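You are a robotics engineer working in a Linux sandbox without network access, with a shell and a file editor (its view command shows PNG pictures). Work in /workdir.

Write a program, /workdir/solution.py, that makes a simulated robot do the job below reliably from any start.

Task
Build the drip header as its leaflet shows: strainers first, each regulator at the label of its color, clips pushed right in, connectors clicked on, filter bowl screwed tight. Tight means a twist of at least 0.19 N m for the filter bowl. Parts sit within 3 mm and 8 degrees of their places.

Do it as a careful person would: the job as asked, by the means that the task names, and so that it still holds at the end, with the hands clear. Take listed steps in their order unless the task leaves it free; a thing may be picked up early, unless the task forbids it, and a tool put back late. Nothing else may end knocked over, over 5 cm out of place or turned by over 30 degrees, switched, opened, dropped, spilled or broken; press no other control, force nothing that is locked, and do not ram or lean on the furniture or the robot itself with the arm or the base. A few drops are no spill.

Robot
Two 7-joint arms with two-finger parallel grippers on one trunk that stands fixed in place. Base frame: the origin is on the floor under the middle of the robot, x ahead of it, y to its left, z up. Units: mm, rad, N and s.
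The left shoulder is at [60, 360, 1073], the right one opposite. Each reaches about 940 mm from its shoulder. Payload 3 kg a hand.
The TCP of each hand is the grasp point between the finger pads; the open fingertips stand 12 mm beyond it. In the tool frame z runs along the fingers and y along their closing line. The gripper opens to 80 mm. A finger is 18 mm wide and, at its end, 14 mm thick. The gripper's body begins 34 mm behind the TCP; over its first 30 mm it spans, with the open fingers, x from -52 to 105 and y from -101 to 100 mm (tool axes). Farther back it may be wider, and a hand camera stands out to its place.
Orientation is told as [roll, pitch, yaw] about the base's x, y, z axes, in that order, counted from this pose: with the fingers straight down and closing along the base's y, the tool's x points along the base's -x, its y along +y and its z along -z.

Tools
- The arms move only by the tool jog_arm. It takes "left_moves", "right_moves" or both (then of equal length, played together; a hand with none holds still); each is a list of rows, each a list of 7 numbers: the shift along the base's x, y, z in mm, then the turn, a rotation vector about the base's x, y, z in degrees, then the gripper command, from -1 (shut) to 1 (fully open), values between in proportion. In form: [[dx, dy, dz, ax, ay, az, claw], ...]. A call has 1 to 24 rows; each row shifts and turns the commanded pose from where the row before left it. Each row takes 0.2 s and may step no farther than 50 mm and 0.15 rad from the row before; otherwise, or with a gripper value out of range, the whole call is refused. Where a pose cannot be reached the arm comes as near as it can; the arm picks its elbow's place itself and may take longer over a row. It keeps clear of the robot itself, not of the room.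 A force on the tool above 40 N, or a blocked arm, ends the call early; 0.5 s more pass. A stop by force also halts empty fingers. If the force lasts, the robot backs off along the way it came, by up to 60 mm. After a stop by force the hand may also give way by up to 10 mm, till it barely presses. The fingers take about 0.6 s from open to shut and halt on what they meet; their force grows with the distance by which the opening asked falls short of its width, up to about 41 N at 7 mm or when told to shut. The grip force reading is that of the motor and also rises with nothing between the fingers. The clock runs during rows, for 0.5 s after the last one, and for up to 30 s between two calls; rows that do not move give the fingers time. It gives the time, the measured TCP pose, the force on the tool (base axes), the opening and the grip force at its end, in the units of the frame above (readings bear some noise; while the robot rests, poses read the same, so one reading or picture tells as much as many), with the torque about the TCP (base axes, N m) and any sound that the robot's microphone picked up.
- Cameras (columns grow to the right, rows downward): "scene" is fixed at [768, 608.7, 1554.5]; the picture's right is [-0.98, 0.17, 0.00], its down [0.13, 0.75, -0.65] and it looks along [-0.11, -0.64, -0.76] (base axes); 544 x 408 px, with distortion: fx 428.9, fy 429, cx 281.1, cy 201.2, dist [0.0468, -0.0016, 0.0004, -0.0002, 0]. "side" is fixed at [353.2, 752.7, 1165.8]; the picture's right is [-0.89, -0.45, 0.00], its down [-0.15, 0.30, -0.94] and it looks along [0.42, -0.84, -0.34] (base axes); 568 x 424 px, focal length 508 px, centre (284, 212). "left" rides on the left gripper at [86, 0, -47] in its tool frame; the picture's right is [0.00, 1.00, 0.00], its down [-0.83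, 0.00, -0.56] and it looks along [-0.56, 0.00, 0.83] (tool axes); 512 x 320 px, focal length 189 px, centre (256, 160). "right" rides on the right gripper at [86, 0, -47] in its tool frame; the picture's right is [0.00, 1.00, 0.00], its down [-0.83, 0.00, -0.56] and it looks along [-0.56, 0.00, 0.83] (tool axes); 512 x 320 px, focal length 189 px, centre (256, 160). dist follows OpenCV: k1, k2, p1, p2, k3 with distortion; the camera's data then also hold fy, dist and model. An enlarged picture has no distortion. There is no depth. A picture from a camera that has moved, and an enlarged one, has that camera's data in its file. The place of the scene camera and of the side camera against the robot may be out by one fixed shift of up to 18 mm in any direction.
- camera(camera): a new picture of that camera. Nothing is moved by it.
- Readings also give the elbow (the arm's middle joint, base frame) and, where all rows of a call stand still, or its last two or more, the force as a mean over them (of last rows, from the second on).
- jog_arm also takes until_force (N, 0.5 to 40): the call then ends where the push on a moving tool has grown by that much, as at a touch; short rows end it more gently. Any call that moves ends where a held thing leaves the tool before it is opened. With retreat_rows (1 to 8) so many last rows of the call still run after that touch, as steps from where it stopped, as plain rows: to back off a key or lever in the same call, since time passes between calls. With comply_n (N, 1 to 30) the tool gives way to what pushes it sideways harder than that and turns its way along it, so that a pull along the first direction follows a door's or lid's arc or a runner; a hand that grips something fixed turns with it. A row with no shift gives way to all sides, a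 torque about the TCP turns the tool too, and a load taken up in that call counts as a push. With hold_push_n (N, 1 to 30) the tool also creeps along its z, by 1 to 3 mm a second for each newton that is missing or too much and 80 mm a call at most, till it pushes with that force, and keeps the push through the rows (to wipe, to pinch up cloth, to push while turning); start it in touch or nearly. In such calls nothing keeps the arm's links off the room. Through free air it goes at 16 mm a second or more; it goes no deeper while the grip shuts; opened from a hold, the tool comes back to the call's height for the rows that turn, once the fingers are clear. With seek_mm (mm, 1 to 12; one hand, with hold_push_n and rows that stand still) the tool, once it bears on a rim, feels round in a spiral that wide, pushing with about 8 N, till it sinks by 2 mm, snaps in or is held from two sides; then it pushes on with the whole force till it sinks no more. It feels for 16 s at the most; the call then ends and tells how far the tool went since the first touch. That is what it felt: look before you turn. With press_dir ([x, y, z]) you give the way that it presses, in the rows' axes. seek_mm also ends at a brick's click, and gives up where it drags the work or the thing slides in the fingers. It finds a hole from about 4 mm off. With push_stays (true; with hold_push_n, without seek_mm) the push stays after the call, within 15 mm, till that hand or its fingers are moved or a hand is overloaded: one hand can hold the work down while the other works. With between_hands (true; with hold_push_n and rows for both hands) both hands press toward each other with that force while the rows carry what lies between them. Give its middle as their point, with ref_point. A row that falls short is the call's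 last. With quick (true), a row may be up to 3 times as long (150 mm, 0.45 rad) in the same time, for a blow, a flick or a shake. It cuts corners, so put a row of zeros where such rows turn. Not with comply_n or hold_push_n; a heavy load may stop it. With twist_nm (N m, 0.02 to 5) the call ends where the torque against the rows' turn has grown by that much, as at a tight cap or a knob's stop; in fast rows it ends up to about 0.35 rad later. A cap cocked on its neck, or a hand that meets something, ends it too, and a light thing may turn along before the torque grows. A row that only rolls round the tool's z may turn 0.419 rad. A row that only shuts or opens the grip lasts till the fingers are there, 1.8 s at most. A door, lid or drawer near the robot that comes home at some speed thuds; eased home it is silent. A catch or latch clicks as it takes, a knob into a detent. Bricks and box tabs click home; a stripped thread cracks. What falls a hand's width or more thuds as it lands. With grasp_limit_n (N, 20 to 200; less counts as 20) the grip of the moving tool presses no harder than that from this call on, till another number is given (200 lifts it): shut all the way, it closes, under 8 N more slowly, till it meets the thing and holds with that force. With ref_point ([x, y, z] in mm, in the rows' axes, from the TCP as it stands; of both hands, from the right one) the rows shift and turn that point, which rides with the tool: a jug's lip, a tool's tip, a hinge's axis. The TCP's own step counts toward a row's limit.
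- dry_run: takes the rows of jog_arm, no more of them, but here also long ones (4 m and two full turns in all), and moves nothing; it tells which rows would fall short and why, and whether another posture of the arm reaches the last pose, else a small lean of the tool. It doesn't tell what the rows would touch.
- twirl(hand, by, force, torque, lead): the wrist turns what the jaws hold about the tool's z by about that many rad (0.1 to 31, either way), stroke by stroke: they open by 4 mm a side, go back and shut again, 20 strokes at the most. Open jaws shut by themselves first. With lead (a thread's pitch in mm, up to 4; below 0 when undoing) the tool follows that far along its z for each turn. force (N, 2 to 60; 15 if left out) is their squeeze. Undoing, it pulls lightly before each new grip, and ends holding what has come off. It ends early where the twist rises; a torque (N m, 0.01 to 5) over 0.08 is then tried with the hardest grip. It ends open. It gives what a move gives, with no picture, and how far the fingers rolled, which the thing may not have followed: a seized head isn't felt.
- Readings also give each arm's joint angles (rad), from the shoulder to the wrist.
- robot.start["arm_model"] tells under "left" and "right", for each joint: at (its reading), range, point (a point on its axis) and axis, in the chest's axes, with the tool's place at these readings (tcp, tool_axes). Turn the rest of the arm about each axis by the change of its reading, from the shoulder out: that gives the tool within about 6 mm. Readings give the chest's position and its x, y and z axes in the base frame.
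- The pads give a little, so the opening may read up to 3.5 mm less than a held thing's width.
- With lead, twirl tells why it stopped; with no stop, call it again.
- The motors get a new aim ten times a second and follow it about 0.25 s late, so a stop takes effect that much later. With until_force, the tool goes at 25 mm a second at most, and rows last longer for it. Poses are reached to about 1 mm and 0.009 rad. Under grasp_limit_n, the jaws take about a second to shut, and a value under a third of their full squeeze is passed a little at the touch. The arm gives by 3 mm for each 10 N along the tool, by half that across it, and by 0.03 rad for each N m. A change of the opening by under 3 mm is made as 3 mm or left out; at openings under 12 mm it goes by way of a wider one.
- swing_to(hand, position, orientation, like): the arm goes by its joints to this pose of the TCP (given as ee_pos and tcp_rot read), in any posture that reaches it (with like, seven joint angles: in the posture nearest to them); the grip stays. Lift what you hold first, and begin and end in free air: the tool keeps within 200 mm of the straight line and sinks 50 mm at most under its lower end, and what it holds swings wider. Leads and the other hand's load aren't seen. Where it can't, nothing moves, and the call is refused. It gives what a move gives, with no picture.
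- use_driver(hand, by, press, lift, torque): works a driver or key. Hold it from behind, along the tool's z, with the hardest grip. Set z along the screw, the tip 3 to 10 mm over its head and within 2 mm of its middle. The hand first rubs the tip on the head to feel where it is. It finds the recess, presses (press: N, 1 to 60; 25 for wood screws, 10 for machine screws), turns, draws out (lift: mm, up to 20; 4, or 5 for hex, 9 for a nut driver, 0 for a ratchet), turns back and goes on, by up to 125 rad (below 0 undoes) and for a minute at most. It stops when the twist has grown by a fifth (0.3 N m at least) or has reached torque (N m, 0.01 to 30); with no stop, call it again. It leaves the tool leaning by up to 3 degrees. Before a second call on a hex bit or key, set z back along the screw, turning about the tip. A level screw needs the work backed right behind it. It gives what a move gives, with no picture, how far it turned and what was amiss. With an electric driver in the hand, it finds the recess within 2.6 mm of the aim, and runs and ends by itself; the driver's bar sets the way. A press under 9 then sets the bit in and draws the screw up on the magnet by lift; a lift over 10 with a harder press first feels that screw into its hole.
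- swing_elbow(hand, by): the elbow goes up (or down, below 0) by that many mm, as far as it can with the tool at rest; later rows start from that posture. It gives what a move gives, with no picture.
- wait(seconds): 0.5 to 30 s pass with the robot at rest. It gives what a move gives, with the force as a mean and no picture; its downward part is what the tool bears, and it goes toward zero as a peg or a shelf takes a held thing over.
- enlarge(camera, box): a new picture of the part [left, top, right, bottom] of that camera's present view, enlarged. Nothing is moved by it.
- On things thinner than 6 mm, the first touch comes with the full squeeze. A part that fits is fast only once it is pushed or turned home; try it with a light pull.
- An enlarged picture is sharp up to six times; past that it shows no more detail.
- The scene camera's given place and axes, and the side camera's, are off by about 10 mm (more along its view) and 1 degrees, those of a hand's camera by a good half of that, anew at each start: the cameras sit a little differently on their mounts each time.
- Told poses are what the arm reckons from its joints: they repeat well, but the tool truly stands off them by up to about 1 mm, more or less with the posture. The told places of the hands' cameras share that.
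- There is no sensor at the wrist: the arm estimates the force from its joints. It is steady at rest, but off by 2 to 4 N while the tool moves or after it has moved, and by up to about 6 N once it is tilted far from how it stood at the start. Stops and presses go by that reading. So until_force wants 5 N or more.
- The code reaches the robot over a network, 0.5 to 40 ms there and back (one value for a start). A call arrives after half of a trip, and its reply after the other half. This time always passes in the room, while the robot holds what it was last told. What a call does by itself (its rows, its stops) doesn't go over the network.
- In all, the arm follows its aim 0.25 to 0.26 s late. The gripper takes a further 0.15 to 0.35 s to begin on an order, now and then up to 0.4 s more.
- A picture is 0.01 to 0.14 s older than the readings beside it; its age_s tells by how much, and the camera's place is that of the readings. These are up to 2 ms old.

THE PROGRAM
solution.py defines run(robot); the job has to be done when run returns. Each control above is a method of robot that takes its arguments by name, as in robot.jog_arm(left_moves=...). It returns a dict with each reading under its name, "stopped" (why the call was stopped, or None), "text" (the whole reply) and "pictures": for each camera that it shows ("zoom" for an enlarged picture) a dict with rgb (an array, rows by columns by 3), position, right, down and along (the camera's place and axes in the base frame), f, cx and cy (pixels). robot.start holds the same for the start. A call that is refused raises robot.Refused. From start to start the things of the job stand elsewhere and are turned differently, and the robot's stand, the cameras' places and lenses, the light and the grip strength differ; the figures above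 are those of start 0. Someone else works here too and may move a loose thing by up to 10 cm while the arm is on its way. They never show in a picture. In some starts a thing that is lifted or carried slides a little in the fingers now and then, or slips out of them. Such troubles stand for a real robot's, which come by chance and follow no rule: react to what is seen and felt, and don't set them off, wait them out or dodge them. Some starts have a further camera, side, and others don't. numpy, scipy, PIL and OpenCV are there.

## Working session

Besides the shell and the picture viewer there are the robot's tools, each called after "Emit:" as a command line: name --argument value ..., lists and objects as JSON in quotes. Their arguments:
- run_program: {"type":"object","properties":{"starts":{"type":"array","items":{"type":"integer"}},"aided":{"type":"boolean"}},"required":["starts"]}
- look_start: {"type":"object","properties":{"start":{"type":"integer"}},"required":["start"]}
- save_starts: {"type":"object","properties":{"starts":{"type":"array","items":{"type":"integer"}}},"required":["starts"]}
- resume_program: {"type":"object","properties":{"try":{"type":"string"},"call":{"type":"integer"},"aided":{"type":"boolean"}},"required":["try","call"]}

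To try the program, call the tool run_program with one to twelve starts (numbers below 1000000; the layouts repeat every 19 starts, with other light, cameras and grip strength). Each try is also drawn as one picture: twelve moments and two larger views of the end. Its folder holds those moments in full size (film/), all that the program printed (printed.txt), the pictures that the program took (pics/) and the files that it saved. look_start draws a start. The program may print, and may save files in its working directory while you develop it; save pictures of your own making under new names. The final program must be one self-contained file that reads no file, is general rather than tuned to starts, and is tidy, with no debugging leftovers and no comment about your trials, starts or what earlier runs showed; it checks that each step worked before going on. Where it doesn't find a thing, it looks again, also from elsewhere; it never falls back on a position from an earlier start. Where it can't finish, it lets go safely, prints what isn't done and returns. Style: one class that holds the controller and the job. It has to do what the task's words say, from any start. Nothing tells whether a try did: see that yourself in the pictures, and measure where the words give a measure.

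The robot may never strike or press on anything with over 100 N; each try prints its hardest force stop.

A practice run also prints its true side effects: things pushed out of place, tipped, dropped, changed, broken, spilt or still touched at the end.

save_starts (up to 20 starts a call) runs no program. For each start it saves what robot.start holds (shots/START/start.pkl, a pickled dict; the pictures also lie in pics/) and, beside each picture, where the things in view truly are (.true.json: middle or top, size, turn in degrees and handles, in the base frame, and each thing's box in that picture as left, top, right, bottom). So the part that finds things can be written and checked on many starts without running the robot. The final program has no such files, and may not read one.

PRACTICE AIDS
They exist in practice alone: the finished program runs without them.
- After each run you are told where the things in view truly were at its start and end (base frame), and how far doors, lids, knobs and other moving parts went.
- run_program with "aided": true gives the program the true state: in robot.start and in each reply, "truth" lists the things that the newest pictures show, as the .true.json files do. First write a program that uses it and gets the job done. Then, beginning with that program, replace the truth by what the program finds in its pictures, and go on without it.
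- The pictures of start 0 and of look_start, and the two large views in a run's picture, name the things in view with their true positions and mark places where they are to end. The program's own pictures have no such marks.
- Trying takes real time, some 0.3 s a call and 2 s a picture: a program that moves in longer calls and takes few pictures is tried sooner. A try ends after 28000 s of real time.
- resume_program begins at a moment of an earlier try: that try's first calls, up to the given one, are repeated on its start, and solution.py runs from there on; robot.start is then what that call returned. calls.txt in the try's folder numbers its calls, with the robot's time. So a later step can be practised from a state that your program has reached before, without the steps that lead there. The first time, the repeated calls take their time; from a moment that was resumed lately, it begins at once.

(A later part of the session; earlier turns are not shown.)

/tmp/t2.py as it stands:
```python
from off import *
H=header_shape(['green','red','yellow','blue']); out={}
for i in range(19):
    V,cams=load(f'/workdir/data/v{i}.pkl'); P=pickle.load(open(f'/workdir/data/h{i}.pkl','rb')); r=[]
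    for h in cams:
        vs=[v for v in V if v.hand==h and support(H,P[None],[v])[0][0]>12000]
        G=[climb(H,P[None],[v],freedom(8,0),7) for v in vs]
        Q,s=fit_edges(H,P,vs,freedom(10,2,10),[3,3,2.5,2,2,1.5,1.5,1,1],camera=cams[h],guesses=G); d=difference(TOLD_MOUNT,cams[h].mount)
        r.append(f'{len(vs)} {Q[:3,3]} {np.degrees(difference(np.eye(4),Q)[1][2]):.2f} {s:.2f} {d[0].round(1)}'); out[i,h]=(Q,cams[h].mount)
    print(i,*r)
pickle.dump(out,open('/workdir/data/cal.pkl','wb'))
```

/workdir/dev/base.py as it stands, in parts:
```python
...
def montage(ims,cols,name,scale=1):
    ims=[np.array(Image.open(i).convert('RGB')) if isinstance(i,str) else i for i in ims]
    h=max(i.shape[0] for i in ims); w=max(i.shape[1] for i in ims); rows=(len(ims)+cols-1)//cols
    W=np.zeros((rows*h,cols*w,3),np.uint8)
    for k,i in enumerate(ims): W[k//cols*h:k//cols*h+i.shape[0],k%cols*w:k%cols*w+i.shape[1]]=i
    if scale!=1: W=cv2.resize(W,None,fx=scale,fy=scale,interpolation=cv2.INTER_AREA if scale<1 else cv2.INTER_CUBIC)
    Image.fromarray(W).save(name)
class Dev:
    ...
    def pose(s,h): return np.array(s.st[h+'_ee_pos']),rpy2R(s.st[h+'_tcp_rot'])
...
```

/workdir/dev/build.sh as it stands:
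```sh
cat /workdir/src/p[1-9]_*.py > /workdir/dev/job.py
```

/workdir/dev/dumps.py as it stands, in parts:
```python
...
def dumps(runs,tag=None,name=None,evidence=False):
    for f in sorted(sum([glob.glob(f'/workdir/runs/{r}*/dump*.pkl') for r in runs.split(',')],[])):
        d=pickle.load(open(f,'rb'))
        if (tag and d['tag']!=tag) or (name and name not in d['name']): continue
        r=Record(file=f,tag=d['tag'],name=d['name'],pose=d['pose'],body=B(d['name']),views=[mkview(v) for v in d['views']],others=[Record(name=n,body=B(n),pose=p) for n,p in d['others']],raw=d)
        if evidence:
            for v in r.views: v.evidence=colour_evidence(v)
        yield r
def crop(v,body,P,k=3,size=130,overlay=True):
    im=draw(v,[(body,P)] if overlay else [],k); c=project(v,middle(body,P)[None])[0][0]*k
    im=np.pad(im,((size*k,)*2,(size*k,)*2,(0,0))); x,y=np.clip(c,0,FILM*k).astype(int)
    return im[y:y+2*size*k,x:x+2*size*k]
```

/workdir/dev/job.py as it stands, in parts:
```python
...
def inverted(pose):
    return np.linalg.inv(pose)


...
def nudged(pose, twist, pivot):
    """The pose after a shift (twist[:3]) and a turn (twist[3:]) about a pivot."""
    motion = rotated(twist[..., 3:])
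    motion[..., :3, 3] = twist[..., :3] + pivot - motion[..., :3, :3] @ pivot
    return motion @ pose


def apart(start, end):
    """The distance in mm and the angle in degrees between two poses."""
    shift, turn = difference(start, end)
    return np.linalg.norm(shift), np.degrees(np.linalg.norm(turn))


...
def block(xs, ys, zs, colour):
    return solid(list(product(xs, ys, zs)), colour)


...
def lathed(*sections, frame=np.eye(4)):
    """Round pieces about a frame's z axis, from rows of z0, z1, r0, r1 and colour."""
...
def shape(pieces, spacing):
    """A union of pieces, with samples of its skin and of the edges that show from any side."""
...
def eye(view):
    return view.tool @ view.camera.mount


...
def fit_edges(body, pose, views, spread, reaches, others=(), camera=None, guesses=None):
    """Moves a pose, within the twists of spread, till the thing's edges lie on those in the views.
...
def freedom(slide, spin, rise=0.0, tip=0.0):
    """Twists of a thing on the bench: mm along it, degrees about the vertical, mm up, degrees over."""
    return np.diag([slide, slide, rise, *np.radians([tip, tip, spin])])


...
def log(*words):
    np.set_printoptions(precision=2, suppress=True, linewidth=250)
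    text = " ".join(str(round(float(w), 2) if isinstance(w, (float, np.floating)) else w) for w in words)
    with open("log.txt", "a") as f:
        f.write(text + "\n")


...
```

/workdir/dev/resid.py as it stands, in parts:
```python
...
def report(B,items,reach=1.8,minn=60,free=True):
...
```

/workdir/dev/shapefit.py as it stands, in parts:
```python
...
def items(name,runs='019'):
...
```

View /tmp/a.png

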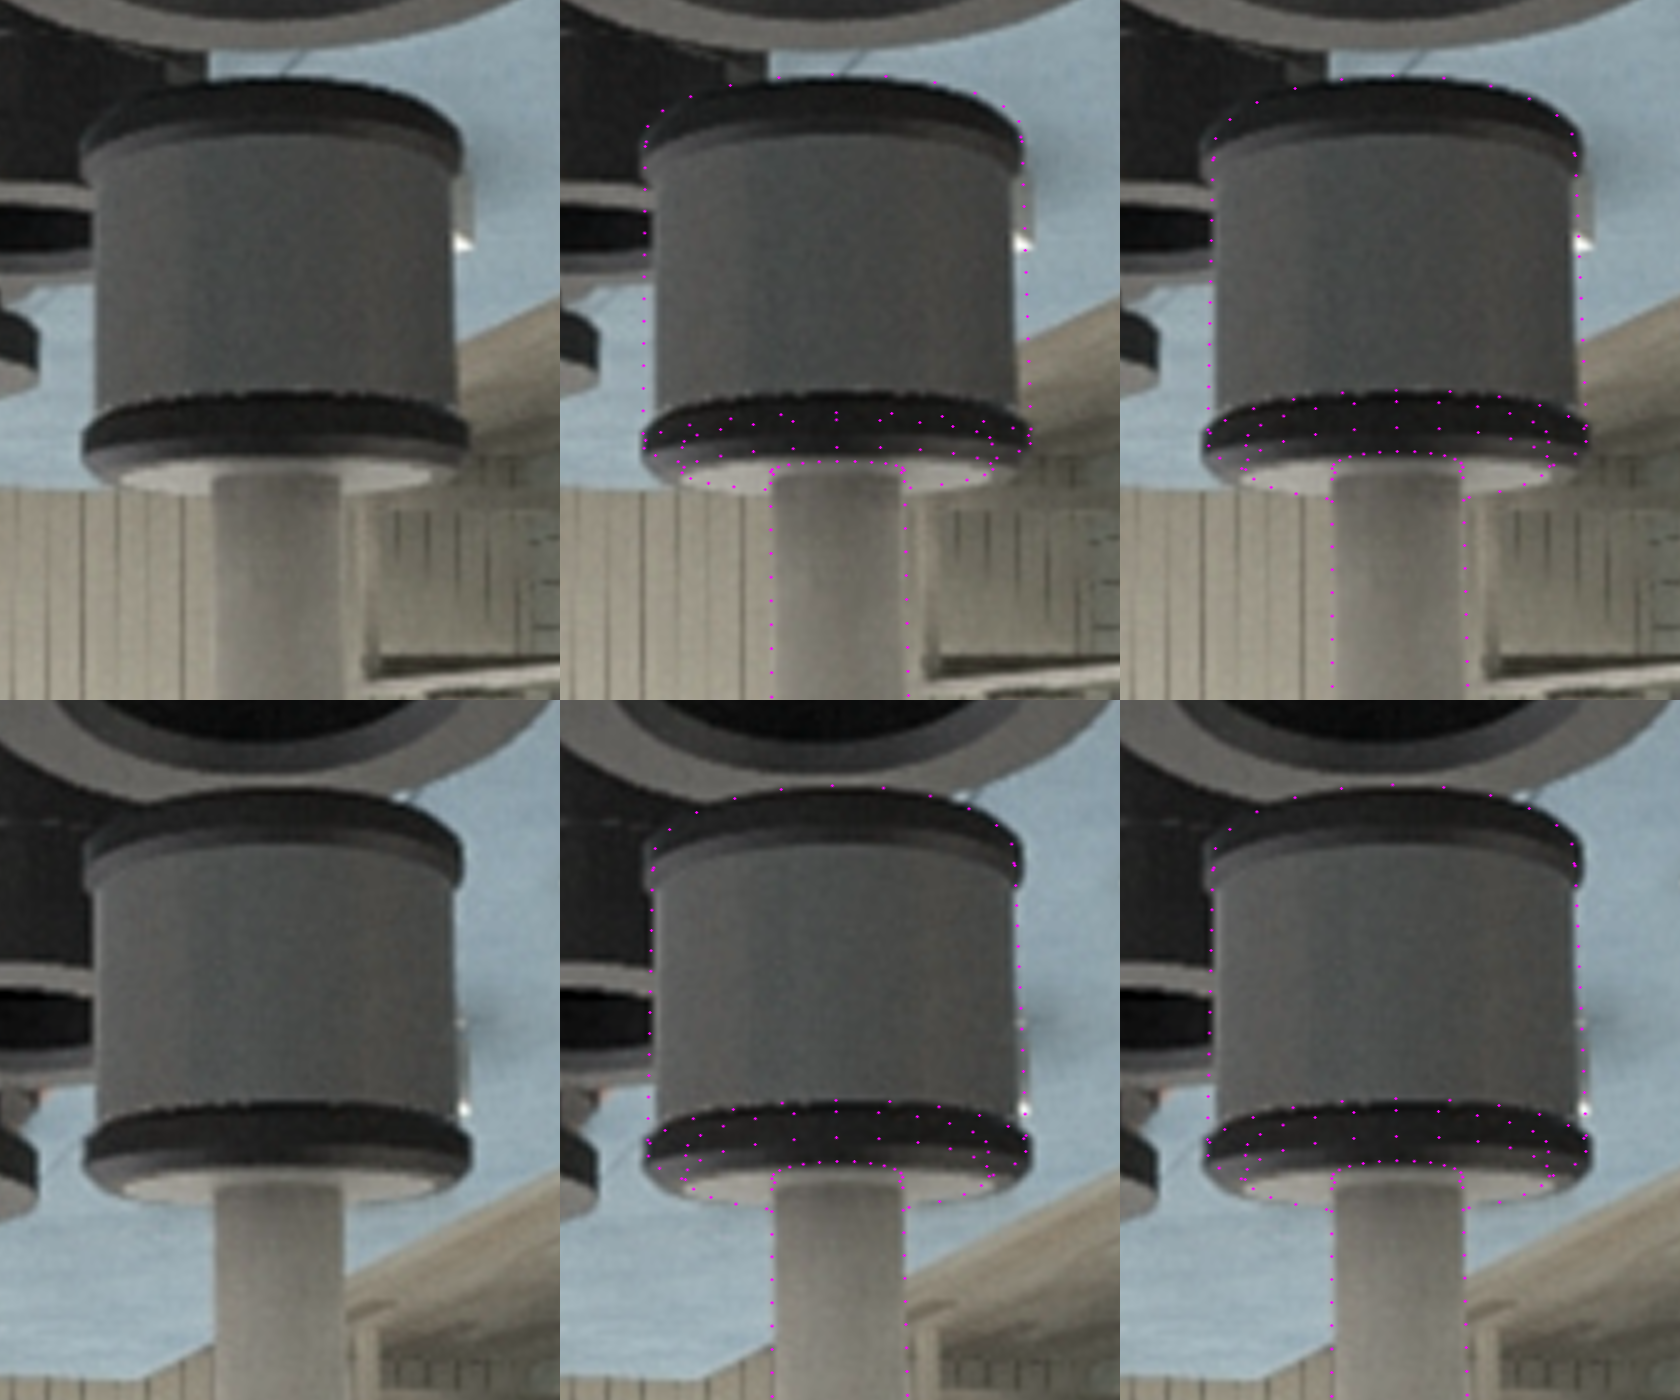

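```bash
cd /workdir && cat dev/shapefit.py; cat > /tmp/t.py <<'E'
from dumps import *
# how far do 'held' fits move, by kind
import collections
D=collections.defaultdict(list)
import re
for f in sorted(glob.glob('/workdir/runs/02[0-28]*/log.txt')+glob.glob('/workdir/runs/01[5-9]*/log.txt')):
    k=None
    for l in open(f):
        w=l.split()
        if not w: continue
        if w[0]=='ERRAND': k='regulator' if 'regulator' in l else w[3]; first=True; deed=w[2]
        if w[0]=='held' and deed=='insert':
            n=[float(x) for x in re.findall(r'-?\d+\.?\d*',l)]
            if first: D[k].append(n+[0]); first=False
            else: D[k][-1][-1]+=1
for k,v in D.items():
    v=np.array(v); print(k,len(v),'retries',v[:,-1][v[:,-1]>0]); print('  median',np.median(np.abs(v),0)); 
    for r in v[(np.abs(v[:,4])>2.5)|(v[:,-1]>0)|(np.abs(v[:,:3]).max(1)>1.6)]: print('    ',r)
E
dev/py /tmp/t.py
```

```text
from dumps import *
from resid import report
def items(name,runs='019'):
    out=[]
    for d in dumps(runs,None,name):
        if d.tag=='held': continue
        P=d.pose.copy()
        up=P[2,2]>.99
        if not up and abs(P[2,2])>.1: continue
        if up and d.tag=='hover':
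            z=P[2,3]; P[:3,:3]=(turned('z',np.degrees(np.arctan2(P[1,0],P[0,0]))))[:3,:3]; P[2,3]=744 if z>743.5 else 740
        if d.name=='bowl' and d.tag=='seated': continue
        P,e=fit_edges(d.body,P,d.views,freedom(2,3,0 if up else 1,0 if up else 1),(3,2,1.5,1),d.others)
        if e>.5: out+=[(P,v,d.others) for v in d.views]
    return out,d.body
if __name__=='__main__':
    for n in sys.argv[2:]:
        I,b=items(n,sys.argv[1]); print(n,len(I)); report(b,I,free=False,reach=1.5)
strainer 49 retries [1. 7. 1. 9.]
  median [0.62 0.3  0.48 0.08 0.33 0.07 0.94 0.  ]
     [-0.69  0.63  1.68  0.27  1.11 -0.28  0.86  0.  ]
     [-1.29  0.04  0.43 -0.02  0.24 -0.02  0.9   1.  ]
     [-1.25 -0.1   1.77 -0.03 -0.77 -0.02  0.93  0.  ]
     [ 0.3  -0.7   0.24  0.13 -0.87  0.09  0.81  7.  ]
     [-0.88  0.3   0.52 -0.09 -0.08 -0.05  0.96  1.  ]
     [ 0.5   0.53 -0.48  0.16  5.61 -0.19  0.91  0.  ]
     [-1.84 -0.61  1.44 -0.27  0.41 -0.18  0.95  0.  ]
     [-1.72 -0.71  1.19 -0.02  0.87 -0.01  0.88  0.  ]
     [-2.31 -0.7   0.67  0.02  0.79  0.02  0.94  0.  ]
     [-0.29 -0.01  1.03  0.   -5.95  0.01  0.9   9.  ]
regulator 47 retries []
  median [0.28 0.22 0.24 0.08 0.25 0.06 0.92 0.  ]
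     [-2.57  0.45  3.36 -0.39 -0.43 -0.28  0.9   0.  ]
     [-1.5  -0.11  2.93 -0.13 -0.32 -0.09  0.93  0.  ]
clip 44 retries []
  median [0.25 0.29 0.43 0.23 0.39 0.11 0.96 0.  ]
     [ 1.1  -0.41 -2.3  -0.53 -0.82  0.19  1.    0.  ]
     [ 1.04 -0.46 -0.21  0.55  2.84 -0.45  0.93  0.  ]
     [-1.4  -0.75  1.91  0.2  -2.33 -0.07  0.94  0.  ]
     [-1.49  0.25  2.09  0.02 -2.6   0.    0.95  0.  ]
     [-2.08 -0.    2.67  0.03 -4.18  0.1   0.95  0.  ]
connector 44 retries []
  median [0.48 0.18 0.67 0.08 0.21 0.07 0.91 0.  ]
     [-0.28 -0.12  1.63  0.01  0.36 -0.02  0.9   0.  ]
     [-1.66 -0.07  0.41  0.05 -1.07 -0.05  0.91  0.  ]
screen 11 retries []
  median [1.16 0.15 0.77 0.15 1.29 0.12 0.85 0.  ]
     [ 1.57 -0.23 -1.9   0.15 -0.67  0.11  0.83  0.  ]
     [ 1.73 -0.28 -1.24 -0.2  -2.33 -0.15  0.82  0.  ]
     [ 3.78 -0.35 -0.85  0.15 -2.95  0.13  0.82  0.  ]
bowl 11 retries []
  median [0.52 0.27 0.68 0.07 0.83 0.11 0.95 0.  ]
     [ 1.46 -0.17 -2.41 -0.11 -2.44  0.11  0.97  0.  ]
     [ 1.79  0.5  -1.72 -0.04 -0.05 -0.03  0.8   0.  ]
```

```bash
cd /workdir && cat dev/resid.py; cat > /tmp/t.py <<'E'
from dumps import *
ims=[]
for name,tag in (('strainer','held'),('screen','held')):
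    R=[r for r in dumps('028',tag,name)]
    R=R[::max(1,len(R)//6)][:6]
    for r in R:
        v=r.views[-1]; ims.append(cv2.resize(crop(v,r.body,r.pose,3,95),(520,520)))
montage(ims,3,'/tmp/a.png')
E
dev/py /tmp/t.py
```

```text
from off import *
def groups(B,pts,dirs):
    """label, and two offset directions per sample"""
    lab=np.full(len(pts),'',object); D=np.zeros((len(pts),2,3))
    for n,p in enumerate(B.pieces):
        if p.barrel:
            F,z0,z1,r0,r1=p.barrel; q=placed(inverted(F),pts); r=np.hypot(q[:,0],q[:,1]); rad=np.c_[q[:,:2]/(r[:,None]+1e-9),0*r]@F[:3,:3].T; ax=F[:3,2]; par=np.abs(dirs@ax)
            for nm,m in[(f'circ r{r0} z{z0}',(abs(r-r0)<.05)&(abs(q[:,2]-z0)<.06)&(par<.1)),(f'circ r{r1} z{z1}',(abs(r-r1)<.05)&(abs(q[:,2]-z1)<.06)&(par<.1)),(f'sil r{r0} z{z0}-{z1}',(par>.8)&(q[:,2]>z0)&(q[:,2]<z1)&(abs(r-r0-(r1-r0)*(q[:,2]-z0)/(z1-z0))<.05))]:
                m&=lab==''; lab[m]=nm; D[m,0]=rad[m]; D[m,1]=ax*(nm[0]=='c')
    for i in np.flatnonzero(lab==''):
        a=np.abs(dirs[i]).argmax(); o=[k for k in range(3) if k!=a]; lab[i]='line '+' '.join(f'{"xyz"[k]}{pts[i,k]:.1f}' for k in o) if abs(dirs[i,a])>.999 else 'slant'; D[i]=np.eye(3)[o]
    return lab,D
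def report(B,items,reach=1.8,minn=60,free=True):
    R={}
    for P,v,oth in items:
        if free:
            sp=np.c_[eye(v)[:3,:2].T,np.zeros((2,3))]*1.5; P,s=fit_edges(B,P,[v],sp,(1.5,1),oth)
            if s<.35: continue
        pts,dirs=outline(B,P,v,oth)
        if len(pts)<10: continue
        n,c=edge_planes(v,placed(P,pts),dirs@P[:3,:3].T,reach); miss=(n*placed(inverted(eye(v))@P,pts)).sum(1); nb=n@(inverted(eye(v))@P)[:3,:3]
        lab,D=groups(B,pts,dirs); J=np.einsum('nij,nj->ni',D,nb)
        for l in set(lab): m=lab==l; R.setdefault(l,[]).append(np.c_[J[m],miss[m],c[m]])
    for l in sorted(R):
        A=np.vstack(R[l]); n0=len(A); A=A[A[:,3]>2.5]
        if len(A)<minn: continue
        x=np.zeros(2)
        for _ in range(10):
            r=A[:,2]+A[:,:2]@x; w=np.minimum(A[:,3]/12,1)/(1+(r/.35)**2); x-=np.linalg.solve(A[:,:2].T@(w[:,None]*A[:,:2])+.002*w.sum()*np.eye(2),A[:,:2].T@(w*r)+.002*w.sum()*x)
        print(f'  {l:26s} n={n0:6d} sharp={len(A)/n0:.2f} c={np.median(A[:,3]):4.0f} med={np.median(abs(A[:,2])):.2f}->{np.median(abs(r)):.2f} d={x}')
```

View /tmp/a.png

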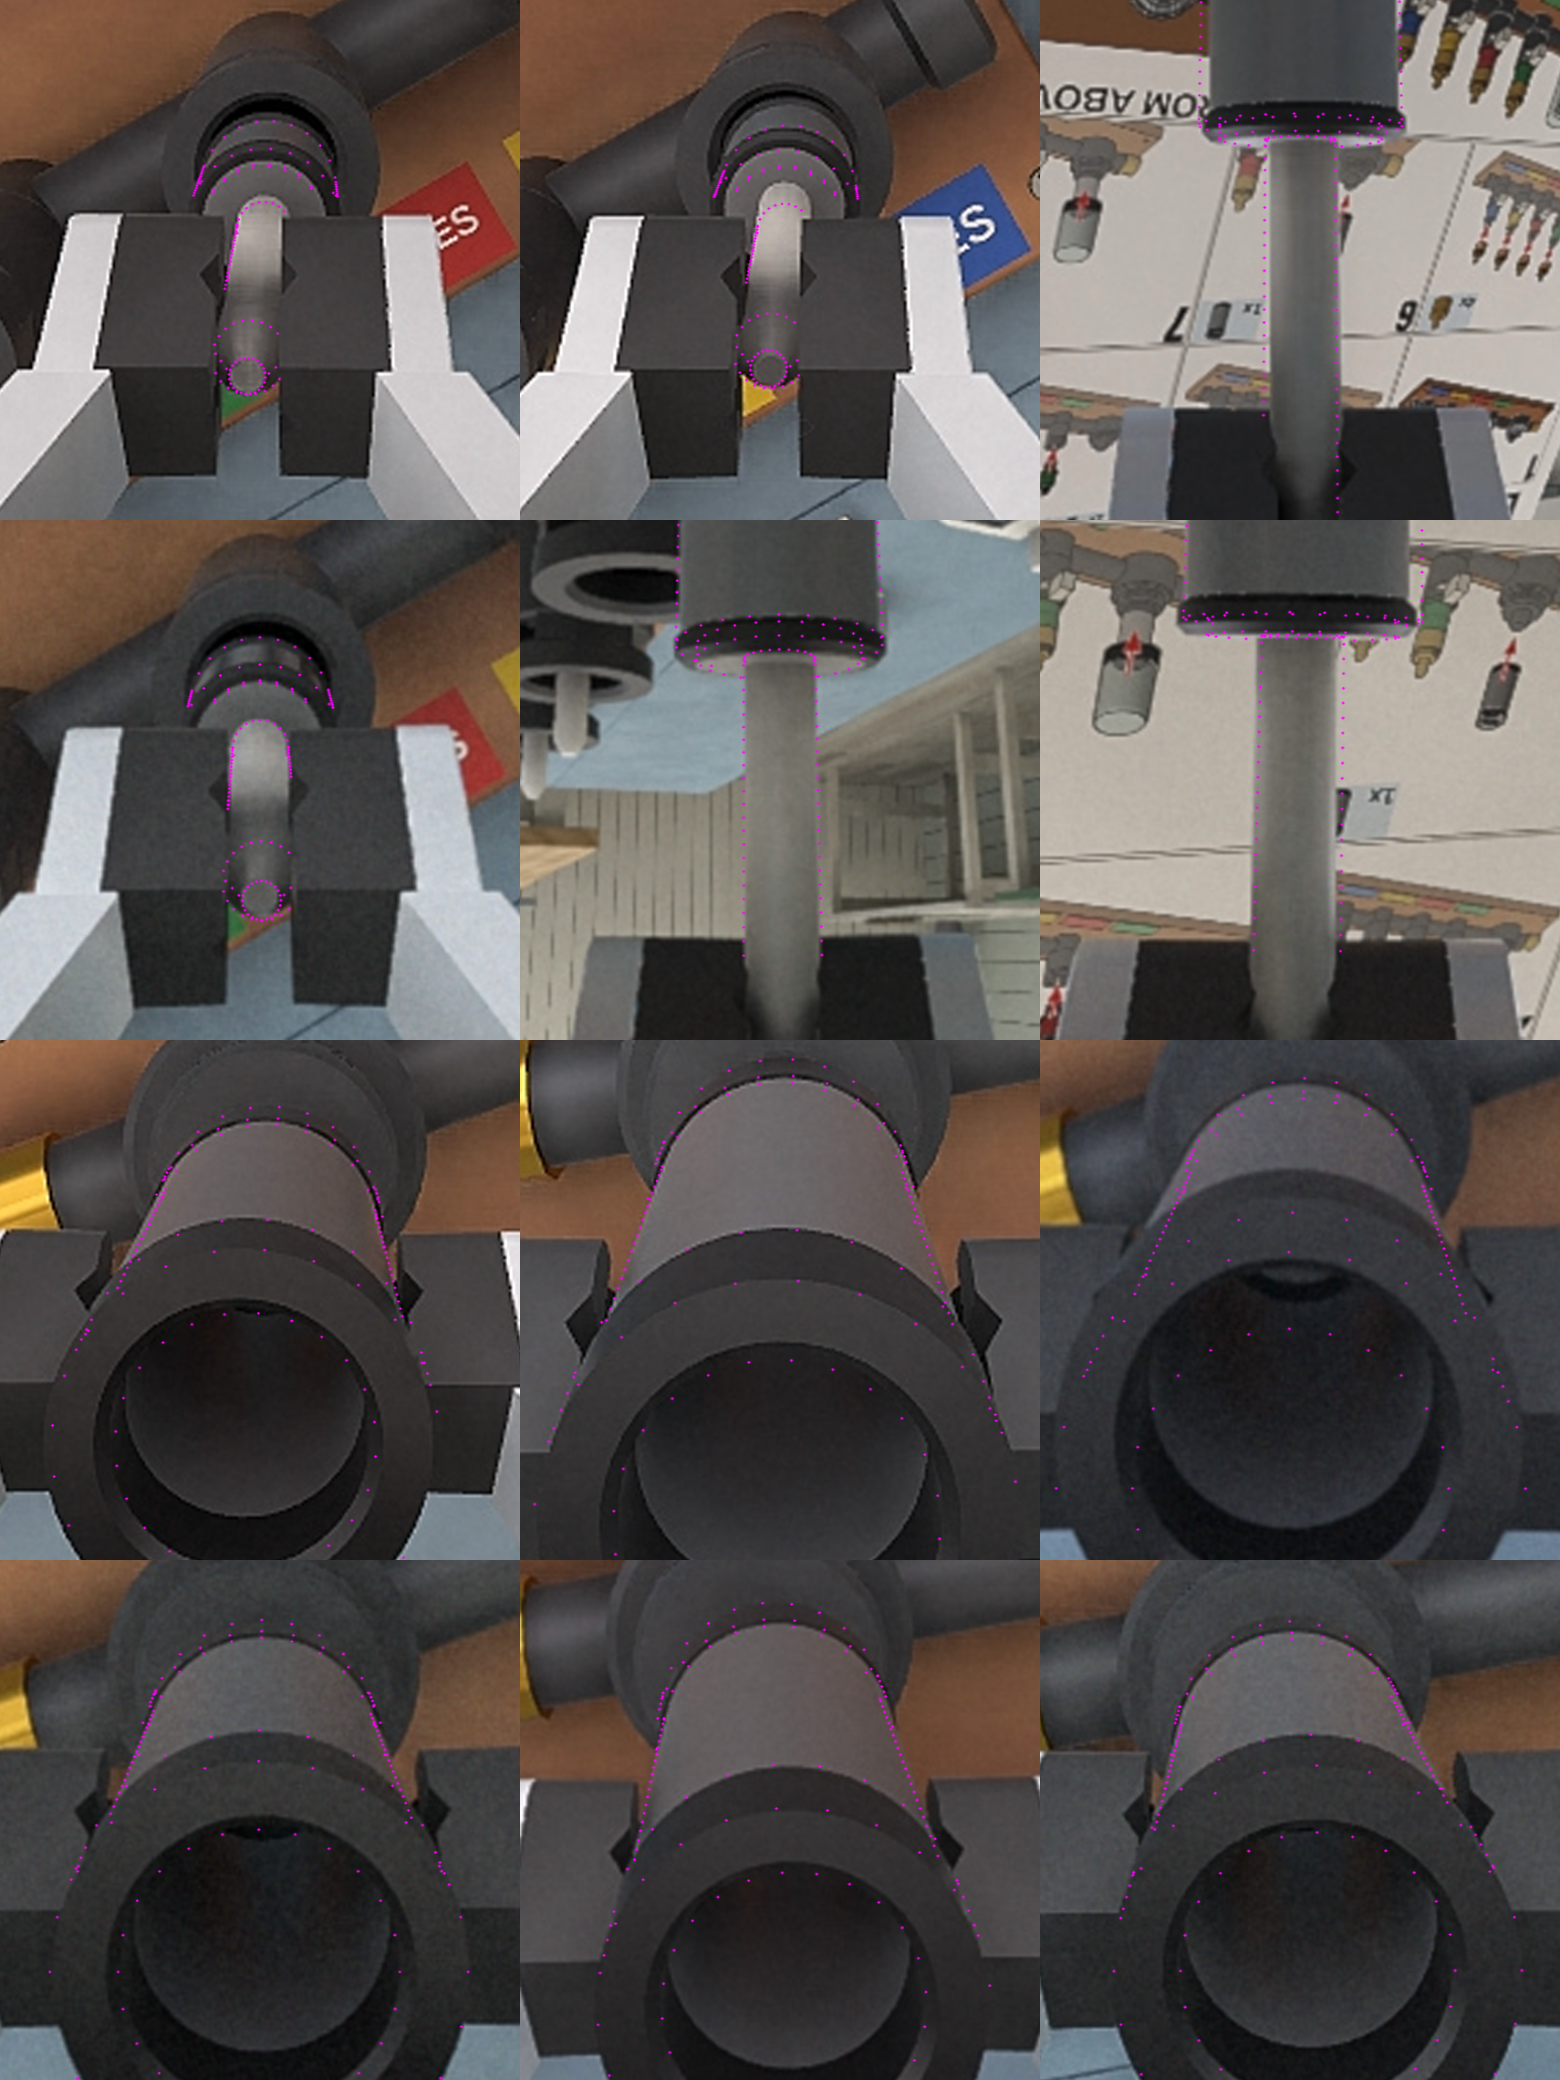

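```bash
cd /workdir && cat > /tmp/t.py <<'E'
from dumps import *
from resid import report
import sys
def items(name,body,runs='022,028'):
    out=[]
    for d in dumps(runs,None,name):
        P=d.pose.copy()
        if d.tag=='held':
            if '028_start45' in d.file and 8<int(d.file[-7:-4])<18: continue
            tool=d.views[0].tool; axes=tool[:3,:3].T
            play = np.block([[np.diag([2, 0.5, 2]) @ axes, np.zeros((3, 3))],[np.zeros((3, 3)), np.diag(np.radians([0.5, 1, 0.5])) @ axes]])
            P,e=fit_edges(body,P,d.views,play,(2,1.5,1,.7),d.others)
        elif d.tag=='hover':
            if P[2,2]<.99: continue
            P[:3,:3]=np.eye(3); P[2,3]=740
            P,e=fit_edges(body,P,d.views,freedom(2,3,0.3,0),(2,1.5,1),d.others)
        else: continue
        if e>.75: out+=[(P,v,d.others,d.tag) for v in d.views]
    return out
M={'strainer':shape(lathed((0, 2.8, 9.9, 9.9, "dark"),(2.8, 14, 9.3, 9.3, "mesh"), (14, 16.6, 9.9, 9.9, "dark"),(16.6, 17.6, 7.9, 7.9, "white"),(17.6, 54.5, 3.3, 3.3, "white"), (54.5, 58.2, 3.3, 1.6, "white")), 3),
 'screen':shape(lathed((0, 8, 15, 15, "dark"), (8, 52, 14.2, 14.2, "steel"),(52, 60, 15, 15, "dark"), (60, 60.04, 10.8, 10.8, "dark")), 4.5)}
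for n,b in M.items():
    I=items(n,b)
    for tag in('hover','held'):
        J=[i[:3] for i in I if i[3]==tag]; print(n,tag,len(J)); report(b,J,free=False,reach=1.0,minn=30)
E
dev/py /tmp/t.py
```

```text
strainer hover 102
  circ r1.6 z58.2            n=  2448 sharp=0.93 c=  23 med=0.18->0.15 d=[-0.06 -0.23]
  circ r3.3 z17.6            n=  1463 sharp=0.99 c=  24 med=0.11->0.10 d=[0.06 0.35]
  circ r3.3 z54.5            n=  2382 sharp=0.80 c=  39 med=0.13->0.12 d=[ 0.11 -0.36]
  circ r7.9 z16.6            n=  1969 sharp=1.00 c=  47 med=0.13->0.08 d=[0.01 0.64]
  circ r7.9 z17.6            n=  2024 sharp=1.00 c=  47 med=0.09->0.09 d=[ 0.01 -0.01]
  circ r9.3 z14              n=    45 sharp=1.00 c=  29 med=0.57->0.05 d=[-0.06  0.71]
  circ r9.3 z2.8             n=  1050 sharp=1.00 c=  26 med=0.34->0.36 d=[0.38 0.62]
  circ r9.9 z0               n=  1209 sharp=1.00 c=  32 med=0.10->0.09 d=[0.01 0.25]
  circ r9.9 z14              n=  1725 sharp=0.98 c=  33 med=0.27->0.14 d=[-0.04  1.43]
  circ r9.9 z16.6            n=  2106 sharp=0.99 c=  35 med=0.15->0.12 d=[-0.04 -0.29]
  circ r9.9 z2.8             n=  1224 sharp=1.00 c=  32 med=0.25->0.15 d=[ 0.14 -0.72]
  sil r3.3 z17.6-54.5        n=  6295 sharp=1.00 c=  38 med=0.12->0.09 d=[0.09 0.  ]
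  sil r3.3 z54.5-58.2        n=   612 sharp=0.66 c=  16 med=0.29->0.30 d=[0.21 0.  ]
  sil r9.3 z2.8-14           n=   477 sharp=0.99 c=  35 med=0.42->0.12 d=[0.41 0.  ]
strainer held 60
  circ r1.6 z58.2            n=  1399 sharp=0.98 c=  21 med=0.10->0.09 d=[-0.04 -0.05]
  circ r3.3 z17.6            n=   775 sharp=0.98 c=  40 med=0.06->0.07 d=[ 0.02 -0.09]
  circ r3.3 z54.5            n=  1028 sharp=0.88 c=   8 med=0.14->0.13 d=[-0.03  0.11]
  circ r7.9 z16.6            n=   596 sharp=0.96 c=  40 med=0.21->0.07 d=[-0.17  0.11]
  circ r7.9 z17.6            n=   612 sharp=0.96 c=  41 med=0.04->0.05 d=[0.02 0.09]
  circ r9.3 z14              n=    61 sharp=0.75 c=  33 med=0.59->0.16 d=[0.16 0.75]
  circ r9.3 z2.8             n=   679 sharp=0.91 c=  21 med=0.21->0.12 d=[ 0.17 -0.18]
  circ r9.9 z0               n=   749 sharp=1.00 c=  26 med=0.13->0.15 d=[-0.11 -0.19]
  circ r9.9 z14              n=   635 sharp=0.95 c=  18 med=0.30->0.10 d=[-0.14  0.64]
  circ r9.9 z16.6            n=   622 sharp=0.97 c=  18 med=0.25->0.18 d=[0.2  0.08]
  circ r9.9 z2.8             n=   736 sharp=0.99 c=  24 med=0.39->0.40 d=[ 0.02 -0.28]
  sil r3.3 z17.6-54.5        n=  1710 sharp=0.98 c=  51 med=0.09->0.10 d=[-0.02  0.  ]
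  sil r3.3 z54.5-58.2        n=   299 sharp=0.93 c=  13 med=0.26->0.18 d=[-0.18  0.  ]
  sil r9.3 z2.8-14           n=   539 sharp=0.98 c=  11 med=0.28->0.20 d=[0.19 0.  ]
screen hover 22
  circ r10.8 z60             n=   528 sharp=0.93 c=  12 med=0.35->0.23 d=[0.12 0.64]
  circ r14.2 z8              n=   242 sharp=1.00 c=  26 med=0.15->0.12 d=[ 0.08 -0.37]
  circ r15 z0                n=   263 sharp=1.00 c=  26 med=0.16->0.14 d=[0.02 0.66]
  circ r15 z52               n=   253 sharp=1.00 c=  25 med=0.15->0.13 d=[-0.05  0.2 ]
  circ r15 z60               n=   528 sharp=0.96 c=  43 med=0.12->0.13 d=[ 0.07 -0.31]
  circ r15 z8                n=   270 sharp=0.99 c=  26 med=0.45->0.39 d=[0.19 0.64]
  sil r14.2 z8-52            n=   733 sharp=0.99 c=  21 med=0.22->0.21 d=[0.06 0.  ]
  sil r15 z0-8               n=   176 sharp=1.00 c=  20 med=0.19->0.11 d=[0.18 0.  ]
  sil r15 z52-60             n=   176 sharp=1.00 c=  40 med=0.12->0.08 d=[-0.08  0.  ]
screen held 10
  circ r10.8 z60             n=   231 sharp=0.96 c=  17 med=0.18->0.06 d=[0.18 0.05]
  circ r14.2 z8              n=   110 sharp=1.00 c=  33 med=0.30->0.12 d=[ 0.32 -0.05]
  circ r15 z0                n=   112 sharp=0.96 c=  10 med=0.50->0.31 d=[-0.55  0.28]
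  circ r15 z52               n=   106 sharp=0.98 c=  24 med=0.19->0.06 d=[-0.08  0.42]
  circ r15 z60               n=   208 sharp=0.89 c=  12 med=0.22->0.06 d=[-0.19 -0.14]
  circ r15 z8                n=   124 sharp=1.00 c=  32 med=0.48->0.16 d=[-0.4   0.47]
  sil r14.2 z8-52            n=   408 sharp=1.00 c=  19 med=0.16->0.08 d=[0.16 0.  ]
  sil r15 z0-8               n=    80 sharp=1.00 c=  32 med=0.67->0.11 d=[-0.65  0.  ]
  sil r15 z52-60             n=    80 sharp=0.97 c=  12 med=0.24->0.08 d=[-0.23  0.  ]
```

```bash
cd /workdir && python3 - <<'E'
s=open('/tmp/t.py').read()
a=s.index("M={"); b=s.index("for n,b in M")
s=s[:a]+'''M={'strainer':shape(lathed((0, 2.3, 9.9, 9.9, "dark"),(2.3, 14.8, 9.6, 9.6, "mesh"), (14.8, 16.8, 9.95, 9.95, "dark"),(17.5, 17.6, 7.9, 7.9, "white"),(17.6, 54.5, 3.35, 3.35, "white"), (54.5, 58.1, 3.35, 1.55, "white")), 3),
 'screen':shape(lathed((0, 8, 14.8, 14.8, "dark"), (8, 52.3, 14.35, 14.35, "steel"),(52.3, 60, 14.9, 14.9, "dark"), (60, 60.04, 11, 11, "dark")), 4.5)}
'''+s[b:]
open('/tmp/t.py','w').write(s)
E
dev/py /tmp/t.py
```

```text
strainer hover 102
  circ r1.55 z58.1           n=  2448 sharp=0.90 c=  21 med=0.14->0.12 d=[-0.06 -0.22]
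  circ r3.35 z17.6           n=  1462 sharp=0.99 c=  24 med=0.15->0.11 d=[-0.02  0.41]
  circ r3.35 z54.5           n=  2382 sharp=0.80 c=  39 med=0.12->0.12 d=[ 0.08 -0.26]
  circ r7.9 z17.5            n=  2021 sharp=1.00 c=  47 med=0.09->0.08 d=[-0.    0.17]
  circ r7.9 z17.6            n=  2022 sharp=1.00 c=  47 med=0.08->0.08 d=[-0.    0.08]
  circ r9.6 z14.8            n=   969 sharp=0.98 c=  27 med=0.15->0.13 d=[0.15 0.4 ]
  circ r9.6 z2.3             n=  1128 sharp=1.00 c=  31 med=0.40->0.16 d=[0.37 0.03]
  circ r9.9 z0               n=  1201 sharp=1.00 c=  32 med=0.11->0.09 d=[-0.04  0.22]
  circ r9.9 z2.3             n=  1210 sharp=1.00 c=  32 med=0.20->0.12 d=[ 0.07 -0.68]
  circ r9.95 z14.8           n=  1918 sharp=1.00 c=  34 med=0.24->0.15 d=[-0.08  0.94]
  circ r9.95 z16.8           n=  2105 sharp=0.99 c=  34 med=0.17->0.12 d=[-0.1  -0.31]
  sil r3.35 z17.6-54.5       n=  6296 sharp=1.00 c=  38 med=0.10->0.09 d=[0.04 0.  ]
  sil r3.35 z54.5-58.1       n=   612 sharp=0.65 c=  15 med=0.26->0.29 d=[0.14 0.  ]
  sil r9.6 z2.3-14.8         n=  1853 sharp=1.00 c=  36 med=0.17->0.09 d=[0.14 0.  ]
strainer held 60
  circ r1.55 z58.1           n=  1401 sharp=0.98 c=  21 med=0.08->0.08 d=[-0.02  0.01]
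  circ r3.35 z17.6           n=   761 sharp=0.98 c=  40 med=0.08->0.06 d=[-0.04 -0.08]
  circ r3.35 z54.5           n=  1026 sharp=0.88 c=   9 med=0.16->0.15 d=[-0.04  0.09]
  circ r7.9 z17.5            n=   609 sharp=0.97 c=  41 med=0.05->0.04 d=[-0.02  0.07]
  circ r7.9 z17.6            n=   609 sharp=0.96 c=  41 med=0.04->0.04 d=[-0.01 -0.01]
  circ r9.6 z14.8            n=   573 sharp=0.99 c=  19 med=0.16->0.08 d=[0.14 0.02]
  circ r9.6 z2.3             n=   715 sharp=0.99 c=  23 med=0.24->0.21 d=[-0.06 -0.01]
  circ r9.9 z0               n=   746 sharp=1.00 c=  26 med=0.14->0.16 d=[-0.14 -0.45]
  circ r9.9 z2.3             n=   736 sharp=0.99 c=  25 med=0.38->0.27 d=[ 0.09 -0.7 ]
  circ r9.95 z14.8           n=   624 sharp=0.99 c=  19 med=0.20->0.09 d=[-0.17  0.09]
  circ r9.95 z16.8           n=   643 sharp=0.97 c=  18 med=0.22->0.17 d=[ 0.14 -0.08]
  sil r3.35 z17.6-54.5       n=  1558 sharp=0.99 c=  51 med=0.08->0.08 d=[-0.04  0.  ]
  sil r3.35 z54.5-58.1       n=   296 sharp=0.91 c=  13 med=0.22->0.16 d=[-0.14  0.  ]
  sil r9.6 z2.3-14.8         n=   912 sharp=0.97 c=  11 med=0.15->0.15 d=[0.01 0.  ]
screen hover 22
  circ r11 z60               n=   528 sharp=0.85 c=  11 med=0.19->0.12 d=[0.07 0.35]
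  circ r14.35 z52.3          n=   135 sharp=0.99 c=  23 med=0.52->0.10 d=[ 0.42 -0.89]
  circ r14.35 z8             n=   242 sharp=1.00 c=  26 med=0.13->0.12 d=[-0.07 -0.14]
  circ r14.8 z0              n=   259 sharp=1.00 c=  26 med=0.16->0.14 d=[0.11 0.17]
  circ r14.8 z8              n=   260 sharp=1.00 c=  26 med=0.43->0.23 d=[-0.23  1.11]
  circ r14.9 z52.3           n=   255 sharp=1.00 c=  25 med=0.13->0.13 d=[0.04 0.14]
  circ r14.9 z60             n=   528 sharp=0.95 c=  43 med=0.14->0.12 d=[ 0.15 -0.19]
  sil r14.35 z8-52.3         n=   974 sharp=0.99 c=  23 med=0.22->0.22 d=[0.04 0.  ]
  sil r14.8 z0-8             n=   176 sharp=1.00 c=  22 med=0.38->0.38 d=[0.1 0. ]
  sil r14.9 z52.3-60         n=   176 sharp=1.00 c=  40 med=0.08->0.08 d=[0. 0.]
screen held 10
  circ r11 z60               n=   230 sharp=0.96 c=  17 med=0.05->0.03 d=[0.01 0.12]
  circ r14.35 z52.3          n=    62 sharp=0.98 c=  25 med=0.52->0.03 d=[ 0.46 -0.3 ]
  circ r14.35 z8             n=   110 sharp=1.00 c=  33 med=0.23->0.06 d=[ 0.2  -0.37]
  circ r14.8 z0              n=   114 sharp=0.99 c=  24 med=0.55->0.31 d=[-0.46  1.75]
  circ r14.8 z8              n=   118 sharp=1.00 c=  32 med=0.21->0.07 d=[-0.21 -0.1 ]
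  circ r14.9 z52.3           n=   106 sharp=1.00 c=  23 med=0.04->0.05 d=[0.03 0.14]
  circ r14.9 z60             n=   209 sharp=0.90 c=  12 med=0.10->0.03 d=[-0.07 -0.07]
  sil r14.35 z8-52.3         n=   477 sharp=1.00 c=  19 med=0.09->0.06 d=[0.09 0.  ]
  sil r14.8 z0-8             n=    80 sharp=1.00 c=  32 med=0.39->0.05 d=[-0.4  0. ]
  sil r14.9 z52.3-60         n=    80 sharp=1.00 c=  12 med=0.10->0.06 d=[-0.1  0. ]
```

```bash
cd /workdir && grep -l "held \[ 0.3  -0.7   0.24" runs/*/log.txt; cat > /tmp/t.py <<'E'
from dumps import *
import sys
from multiprocessing import Pool
name=sys.argv[1]
NEW={'strainer':shape(lathed((0, 1.8, 9.85, 9.85, "dark"),(1.8, 15, 9.65, 9.65, "mesh"), (15, 16.6, 9.9, 9.9, "dark"),(17.56, 17.6, 7.9, 7.9, "white"),(17.6, 54.5, 3.35, 3.35, "white"), (54.5, 58.1, 3.35, 1.55, "white")), 3),
 'screen':shape(lathed((0, 8, 14.7, 14.7, "dark"), (8, 52.3, 14.4, 14.4, "steel"),(52.3, 60, 14.9, 14.9, "dark"), (60, 60.04, 11, 11, "dark")), 4.5)}
def mk(tool):
    axes=tool[:3,:3].T
    return np.block([[np.diag([2, 0.5, 2]) @ axes, np.zeros((3, 3))],[np.zeros((3, 3)), np.diag(np.radians([0.5, 4, 0.5])) @ axes]])
def edge(body,pose,v,play,reaches,oth):
    P,e=fit_edges(body,pose,[v],play,reaches,oth); return Record(pose=P,edges=e)
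def old(body,pose,v,oth):
    play=mk(v.tool); fit=edge(body,pose,v,play,(2.5,1.5,1,.7,.7),oth)
    if fit.edges<.75:
        slides = np.array(list(product((-3, 0, 3), [0], (-3, 0, 3), [0], (-3, 0, 3), [0]))) @ play
        fits=[edge(body,s,v,play,(4,3,2,1.5,1,.7),oth) for s in nudged(pose,slides,v.tool[:3,3])]
        fit=max([fit,*fits],key=lambda f:f.edges-sum(apart(pose,f.pose))/100)
    return fit
def new(body,pose,v,oth):
    play=mk(v.tool); key=lambda f:f.edges-sum(apart(pose,f.pose))/200
    slides=np.outer((0,-1,1,-2,2),play[4])
    fit=max([edge(body,s,v,play,r,oth) for s in nudged(pose,slides,v.tool[:3,3]) for r in((2.5,1.5,1,.7,.7),(1,.7,.7))],key=key)
    if fit.edges<.75:
        slides = np.array(list(product((-3, 0, 3), [0], (-3, 0, 3), [0], (-3, 0, 3), [0]))) @ play
        fits=[edge(body,s,v,play,(4,3,2,1.5,1,.7),oth) for s in nudged(pose,slides,v.tool[:3,3])]
        fit=max([fit,*fits],key=key)
    return fit
R=[d for d in dumps('022,028','held',name) if not('028_start45' in d.file and 8<int(d.file[-7:-4])<18)][:int(sys.argv[2])]
def one(i):
    d=R[i]; v=d.views[0]; nb=NEW.get(name,d.body); rng=np.random.default_rng(i); play=mk(v.tool)
    ref=edge(nb,d.pose,v,play*np.r_[1,1,1,1,.2,1][:,None],(2,1,.7,.7),d.others)
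    out=[]
    for k in range(5):
        s=d.pose if k==0 else nudged(ref.pose,(rng.uniform(-1,1,6)*[1,0,1,0,1.5,0]*(1 if k<3 else 2))@play,v.tool[:3,3])
        row=[]
        for b,f in((d.body,old),(nb,old),(nb,new)):
            fit=f(b,s,v,d.others); e=(inverted(ref.pose)@fit.pose)[:3,3]; row.append(np.hypot(*e[:2]))
        out.append(row)
    return np.array(out),abs((inverted(eye(v))@ref.pose)[2,2]),ref.edges
with Pool(2) as p: O=p.map(one,range(len(R)))
for lab,sel in(('end-on',lambda c:c>.5),('side-on',lambda c:c<=.5)):
    A=np.array([o[0] for o in O if sel(o[1])])
    if len(A):
        print(lab,len(A),'edges',np.median([o[2] for o in O if sel(o[1])]))
        for l,s in(('as is',[0]),('small',[1,2]),('large',[3,4])): print('  ',l,'median',np.median(A[:,s],(0,1)),'>1.2mm',(A[:,s]>1.2).mean((0,1)),'>2.5mm',(A[:,s]>2.5).mean((0,1)))
E
time dev/py /tmp/t.py strainer 60;  time dev/py /tmp/t.py screen 60
```

```text
runs/028_start29/log.txt
end-on 55 edges 0.9411764705882353
   as is median [0.31 0.02 0.03] >1.2mm [0.   0.   0.05] >2.5mm [0.   0.   0.05]
   small median [2.94 3.21 0.18] >1.2mm [0.62 0.6  0.22] >2.5mm [0.55 0.57 0.19]
   large median [3.04 3.5  1.22] >1.2mm [0.66 0.69 0.5 ] >2.5mm [0.55 0.61 0.35]
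side-on 5 edges 0.9406392694063926
   as is median [2.08 0.68 0.71] >1.2mm [0.6 0.  0.2] >2.5mm [0.4 0.  0. ]
   small median [1.16 0.72 0.81] >1.2mm [0.5 0.3 0.4] >2.5mm [0.4 0.1 0.2]
   large median [2.73 1.63 0.99] >1.2mm [0.8 0.6 0.4] >2.5mm [0.5 0.4 0.1]
end-on 11 edges 0.9627329192546584
   as is median [0.46 0.02 0.02] >1.2mm [0. 0. 0.] >2.5mm [0. 0. 0.]
   small median [0.47 0.03 0.04] >1.2mm [0. 0. 0.] >2.5mm [0. 0. 0.]
   large median [0.37 0.44 0.05] >1.2mm [0.18 0.23 0.09] >2.5mm [0.   0.09 0.  ]
real	1m35.878s
user	3m8.613s
sys	0m0.239s

real	0m21.667s
user	0m41.957s
sys	0m0.121s
```

```bash
cd /workdir && grep -B6 -A36 "held \[ 0.3  -0.7   0.24" runs/028_start29/log.txt | cut -c1-150; sed -i 's/((np.abs(misses) < 0.4 + 0.08 \* body.spacing) \& (trust > 0))/((np.abs(misses) < reach * (0.4 + 0.08 * body.spacing)) \& (trust > 0))/' src/p4_vision.py; grep -n "0.08 \* body" src/p4_vision.py; sh dev/build.sh; python3 - <<'E'
s=open('/tmp/t.py').read()
a=s.index("def old"); b=s.index("R=[d for")
s=s[:a]+'''def variant(reachsets,turns,pen,shifts=(0,)):
  def f(body,pose,v,oth):
    play=mk(v.tool); key=lambda f:f.edges-sum(apart(pose,f.pose))*pen
    slides=np.array(list(product(shifts,[0],shifts,[0],turns,[0])))@play
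    return max([edge(body,s,v,play,r,oth) for s in nudged(pose,slides,v.tool[:3,3]) for r in reachsets],key=key)
  return f
V=[variant([(2.5,1.5,1,.7,.4),(1,.7,.4)],(0,-1,1,-2,2),.005),variant([(1.5,1,.7,.4)],(0,-.7,.7,-1.4,1.4,-2.1,2.1),.005),variant([(1.5,1,.7,.4)],(0,-1,1,-2,2),.005,(-1,0,1)),variant([(1.5,1,.7,.3)],(0,-1,1,-2,2),.008,(-1,0,1))]
'''+s[b:]
s=s.replace("for b,f in((d.body,old),(nb,old),(nb,new)):","for b,f in[(nb,f) for f in V]:").replace("[:int(sys.argv[2])]","[::int(sys.argv[2])]")
open('/tmp/t2.py','w').write(s)
E
time dev/py /tmp/t2.py strainer 2
```

```text
 seated 0.1:0.27/0.91 3.8:0.27/0.88 10.1:0.05/0.73 14.7:0.04/0.73 [0.19 0.21 0.05] [0.   0.   0.01]
ERRAND 280.4 insert strainer left 0.08 -195.0 6.8 [702.38 338.88 795.21] [-0.3  -0.49 -0.82] [ 0.5  -0.29 -0.82]
 hover [ 0.71 -0.16 -0.18] [-0.   -0.    0.01] 0.68 0.93
 hover [ 0.53 -0.04  0.4 ] [-0.   -0.    0.01] 0.78 0.95
 grip 5.8 35.5
 grip 5.5 34.7
 held [ 0.3  -0.7   0.24] [ 0.13 -0.87  0.09] 0.81
 base [0.63 0.13 0.75] 0.8
 eased 43.96 [-0.5 -2.5 -1.8]
 grip 5.5 34.8
 held [ 0.33 -0.05 -0.34] [ 0.18 -0.22  0.14] 0.89
 base [0.31 0.04 0.57] 0.79
 eased 44.61 [ 1.1 -1.  -1.7]
 grip 5.5 34.3
 held [ 0.29  0.01 -0.27] [-0.02 -0.18 -0.  ] 0.92
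 base [0.3  0.35 0.73] 0.8
 eased 45.04 [-0.8 -1.6 -1.3]
 grip 5.5 35.4
 held [ 0.4  -0.07 -0.28] [ 0.17 -0.07  0.13] 0.93
 base [0.46 0.2  0.73] 0.82
 eased 45.01 [-1.2 -1.5 -1.2]
 grip 5.5 34.9
 held [ 0.43  0.1  -0.3 ] [-0.02 -0.21 -0.01] 0.9
 base [0.78 0.47 0.76] 0.83
 eased 45.78 [ 0.  -1.2 -1.9]
 grip 5.5 35.1
 held [ 0.17 -0.06 -0.14] [ 0.11 -0.01  0.09] 0.86
 base [0.54 0.18 0.8 ] 0.81
 eased 45.96 [-0.1 -1.9 -1.2]
 grip 5.5 34.9
 held [ 1.8   0.15 -1.36] [ 0.26 -0.32  0.19] 0.9
 base [0.25 0.41 0.62] 0.77
 eased 48.61 [-0.4 -0.4 -1.1]
 grip 5.5 34.9
 held [-0.35  0.06  0.16] [-0.25 -0.33 -0.19] 0.89
 base [0.62 0.08 0.69] 0.82
 eased 6.81 [1.5 1.3 0. ]
 seated -0.2:0.27/0.95 3.5:0.27/0.89 10.2:0.02/0.64 15.4:-0.03/0.61 [ 0.41  0.21 -0.24] [0.01 0.01 0.01]
ERRAND 358.5 insert red regulator right 0.08 -65.0 26 [ 691.23 -267.51  786.21] [-0.23 -0.53 -0.82] [ 0.54  0.2  -0.82]
 hover [ 0.65 -0.06  0.24] [-0.  0. -0.] 0.62 0.94
 hover [ 0.68 -0.01  0.06] [-0.    0.   -0.01] 0.73 0.95
 grip 25.3 35.4
 grip 25.3 34.9
232:    return pose, ((np.abs(misses) < reach * (0.4 + 0.08 * body.spacing)) & (trust > 0)).sum() / max(len(misses), 20)
end-on 27 edges 0.8909090909090909
   as is median [0.04 0.07 0.16 0.13] >1.2mm [0.15 0.19 0.19 0.15] >2.5mm [0.15 0.19 0.07 0.07]
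   small median [0.16 0.28 0.19 0.14] >1.2mm [0.2  0.19 0.19 0.19] >2.5mm [0.2  0.17 0.19 0.17]
   large median [1.08 1.51 0.26 0.25] >1.2mm [0.46 0.54 0.3  0.33] >2.5mm [0.33 0.37 0.17 0.28]
side-on 3 edges 0.8812785388127854
   as is median [3.82 3.73 3.62 3.74] >1.2mm [0.67 0.67 0.67 0.67] >2.5mm [0.67 0.67 0.67 0.67]
   small median [2.8  3.33 3.51 2.3 ] >1.2mm [0.67 0.67 0.67 0.5 ] >2.5mm [0.5  0.67 0.67 0.5 ]
   large median [3.95 4.87 1.51 1.48] >1.2mm [0.83 0.83 0.5  0.5 ] >2.5mm [0.83 0.83 0.33 0.33]
real	3m27.549s
user	6m29.034s
sys	0m0.215s
```

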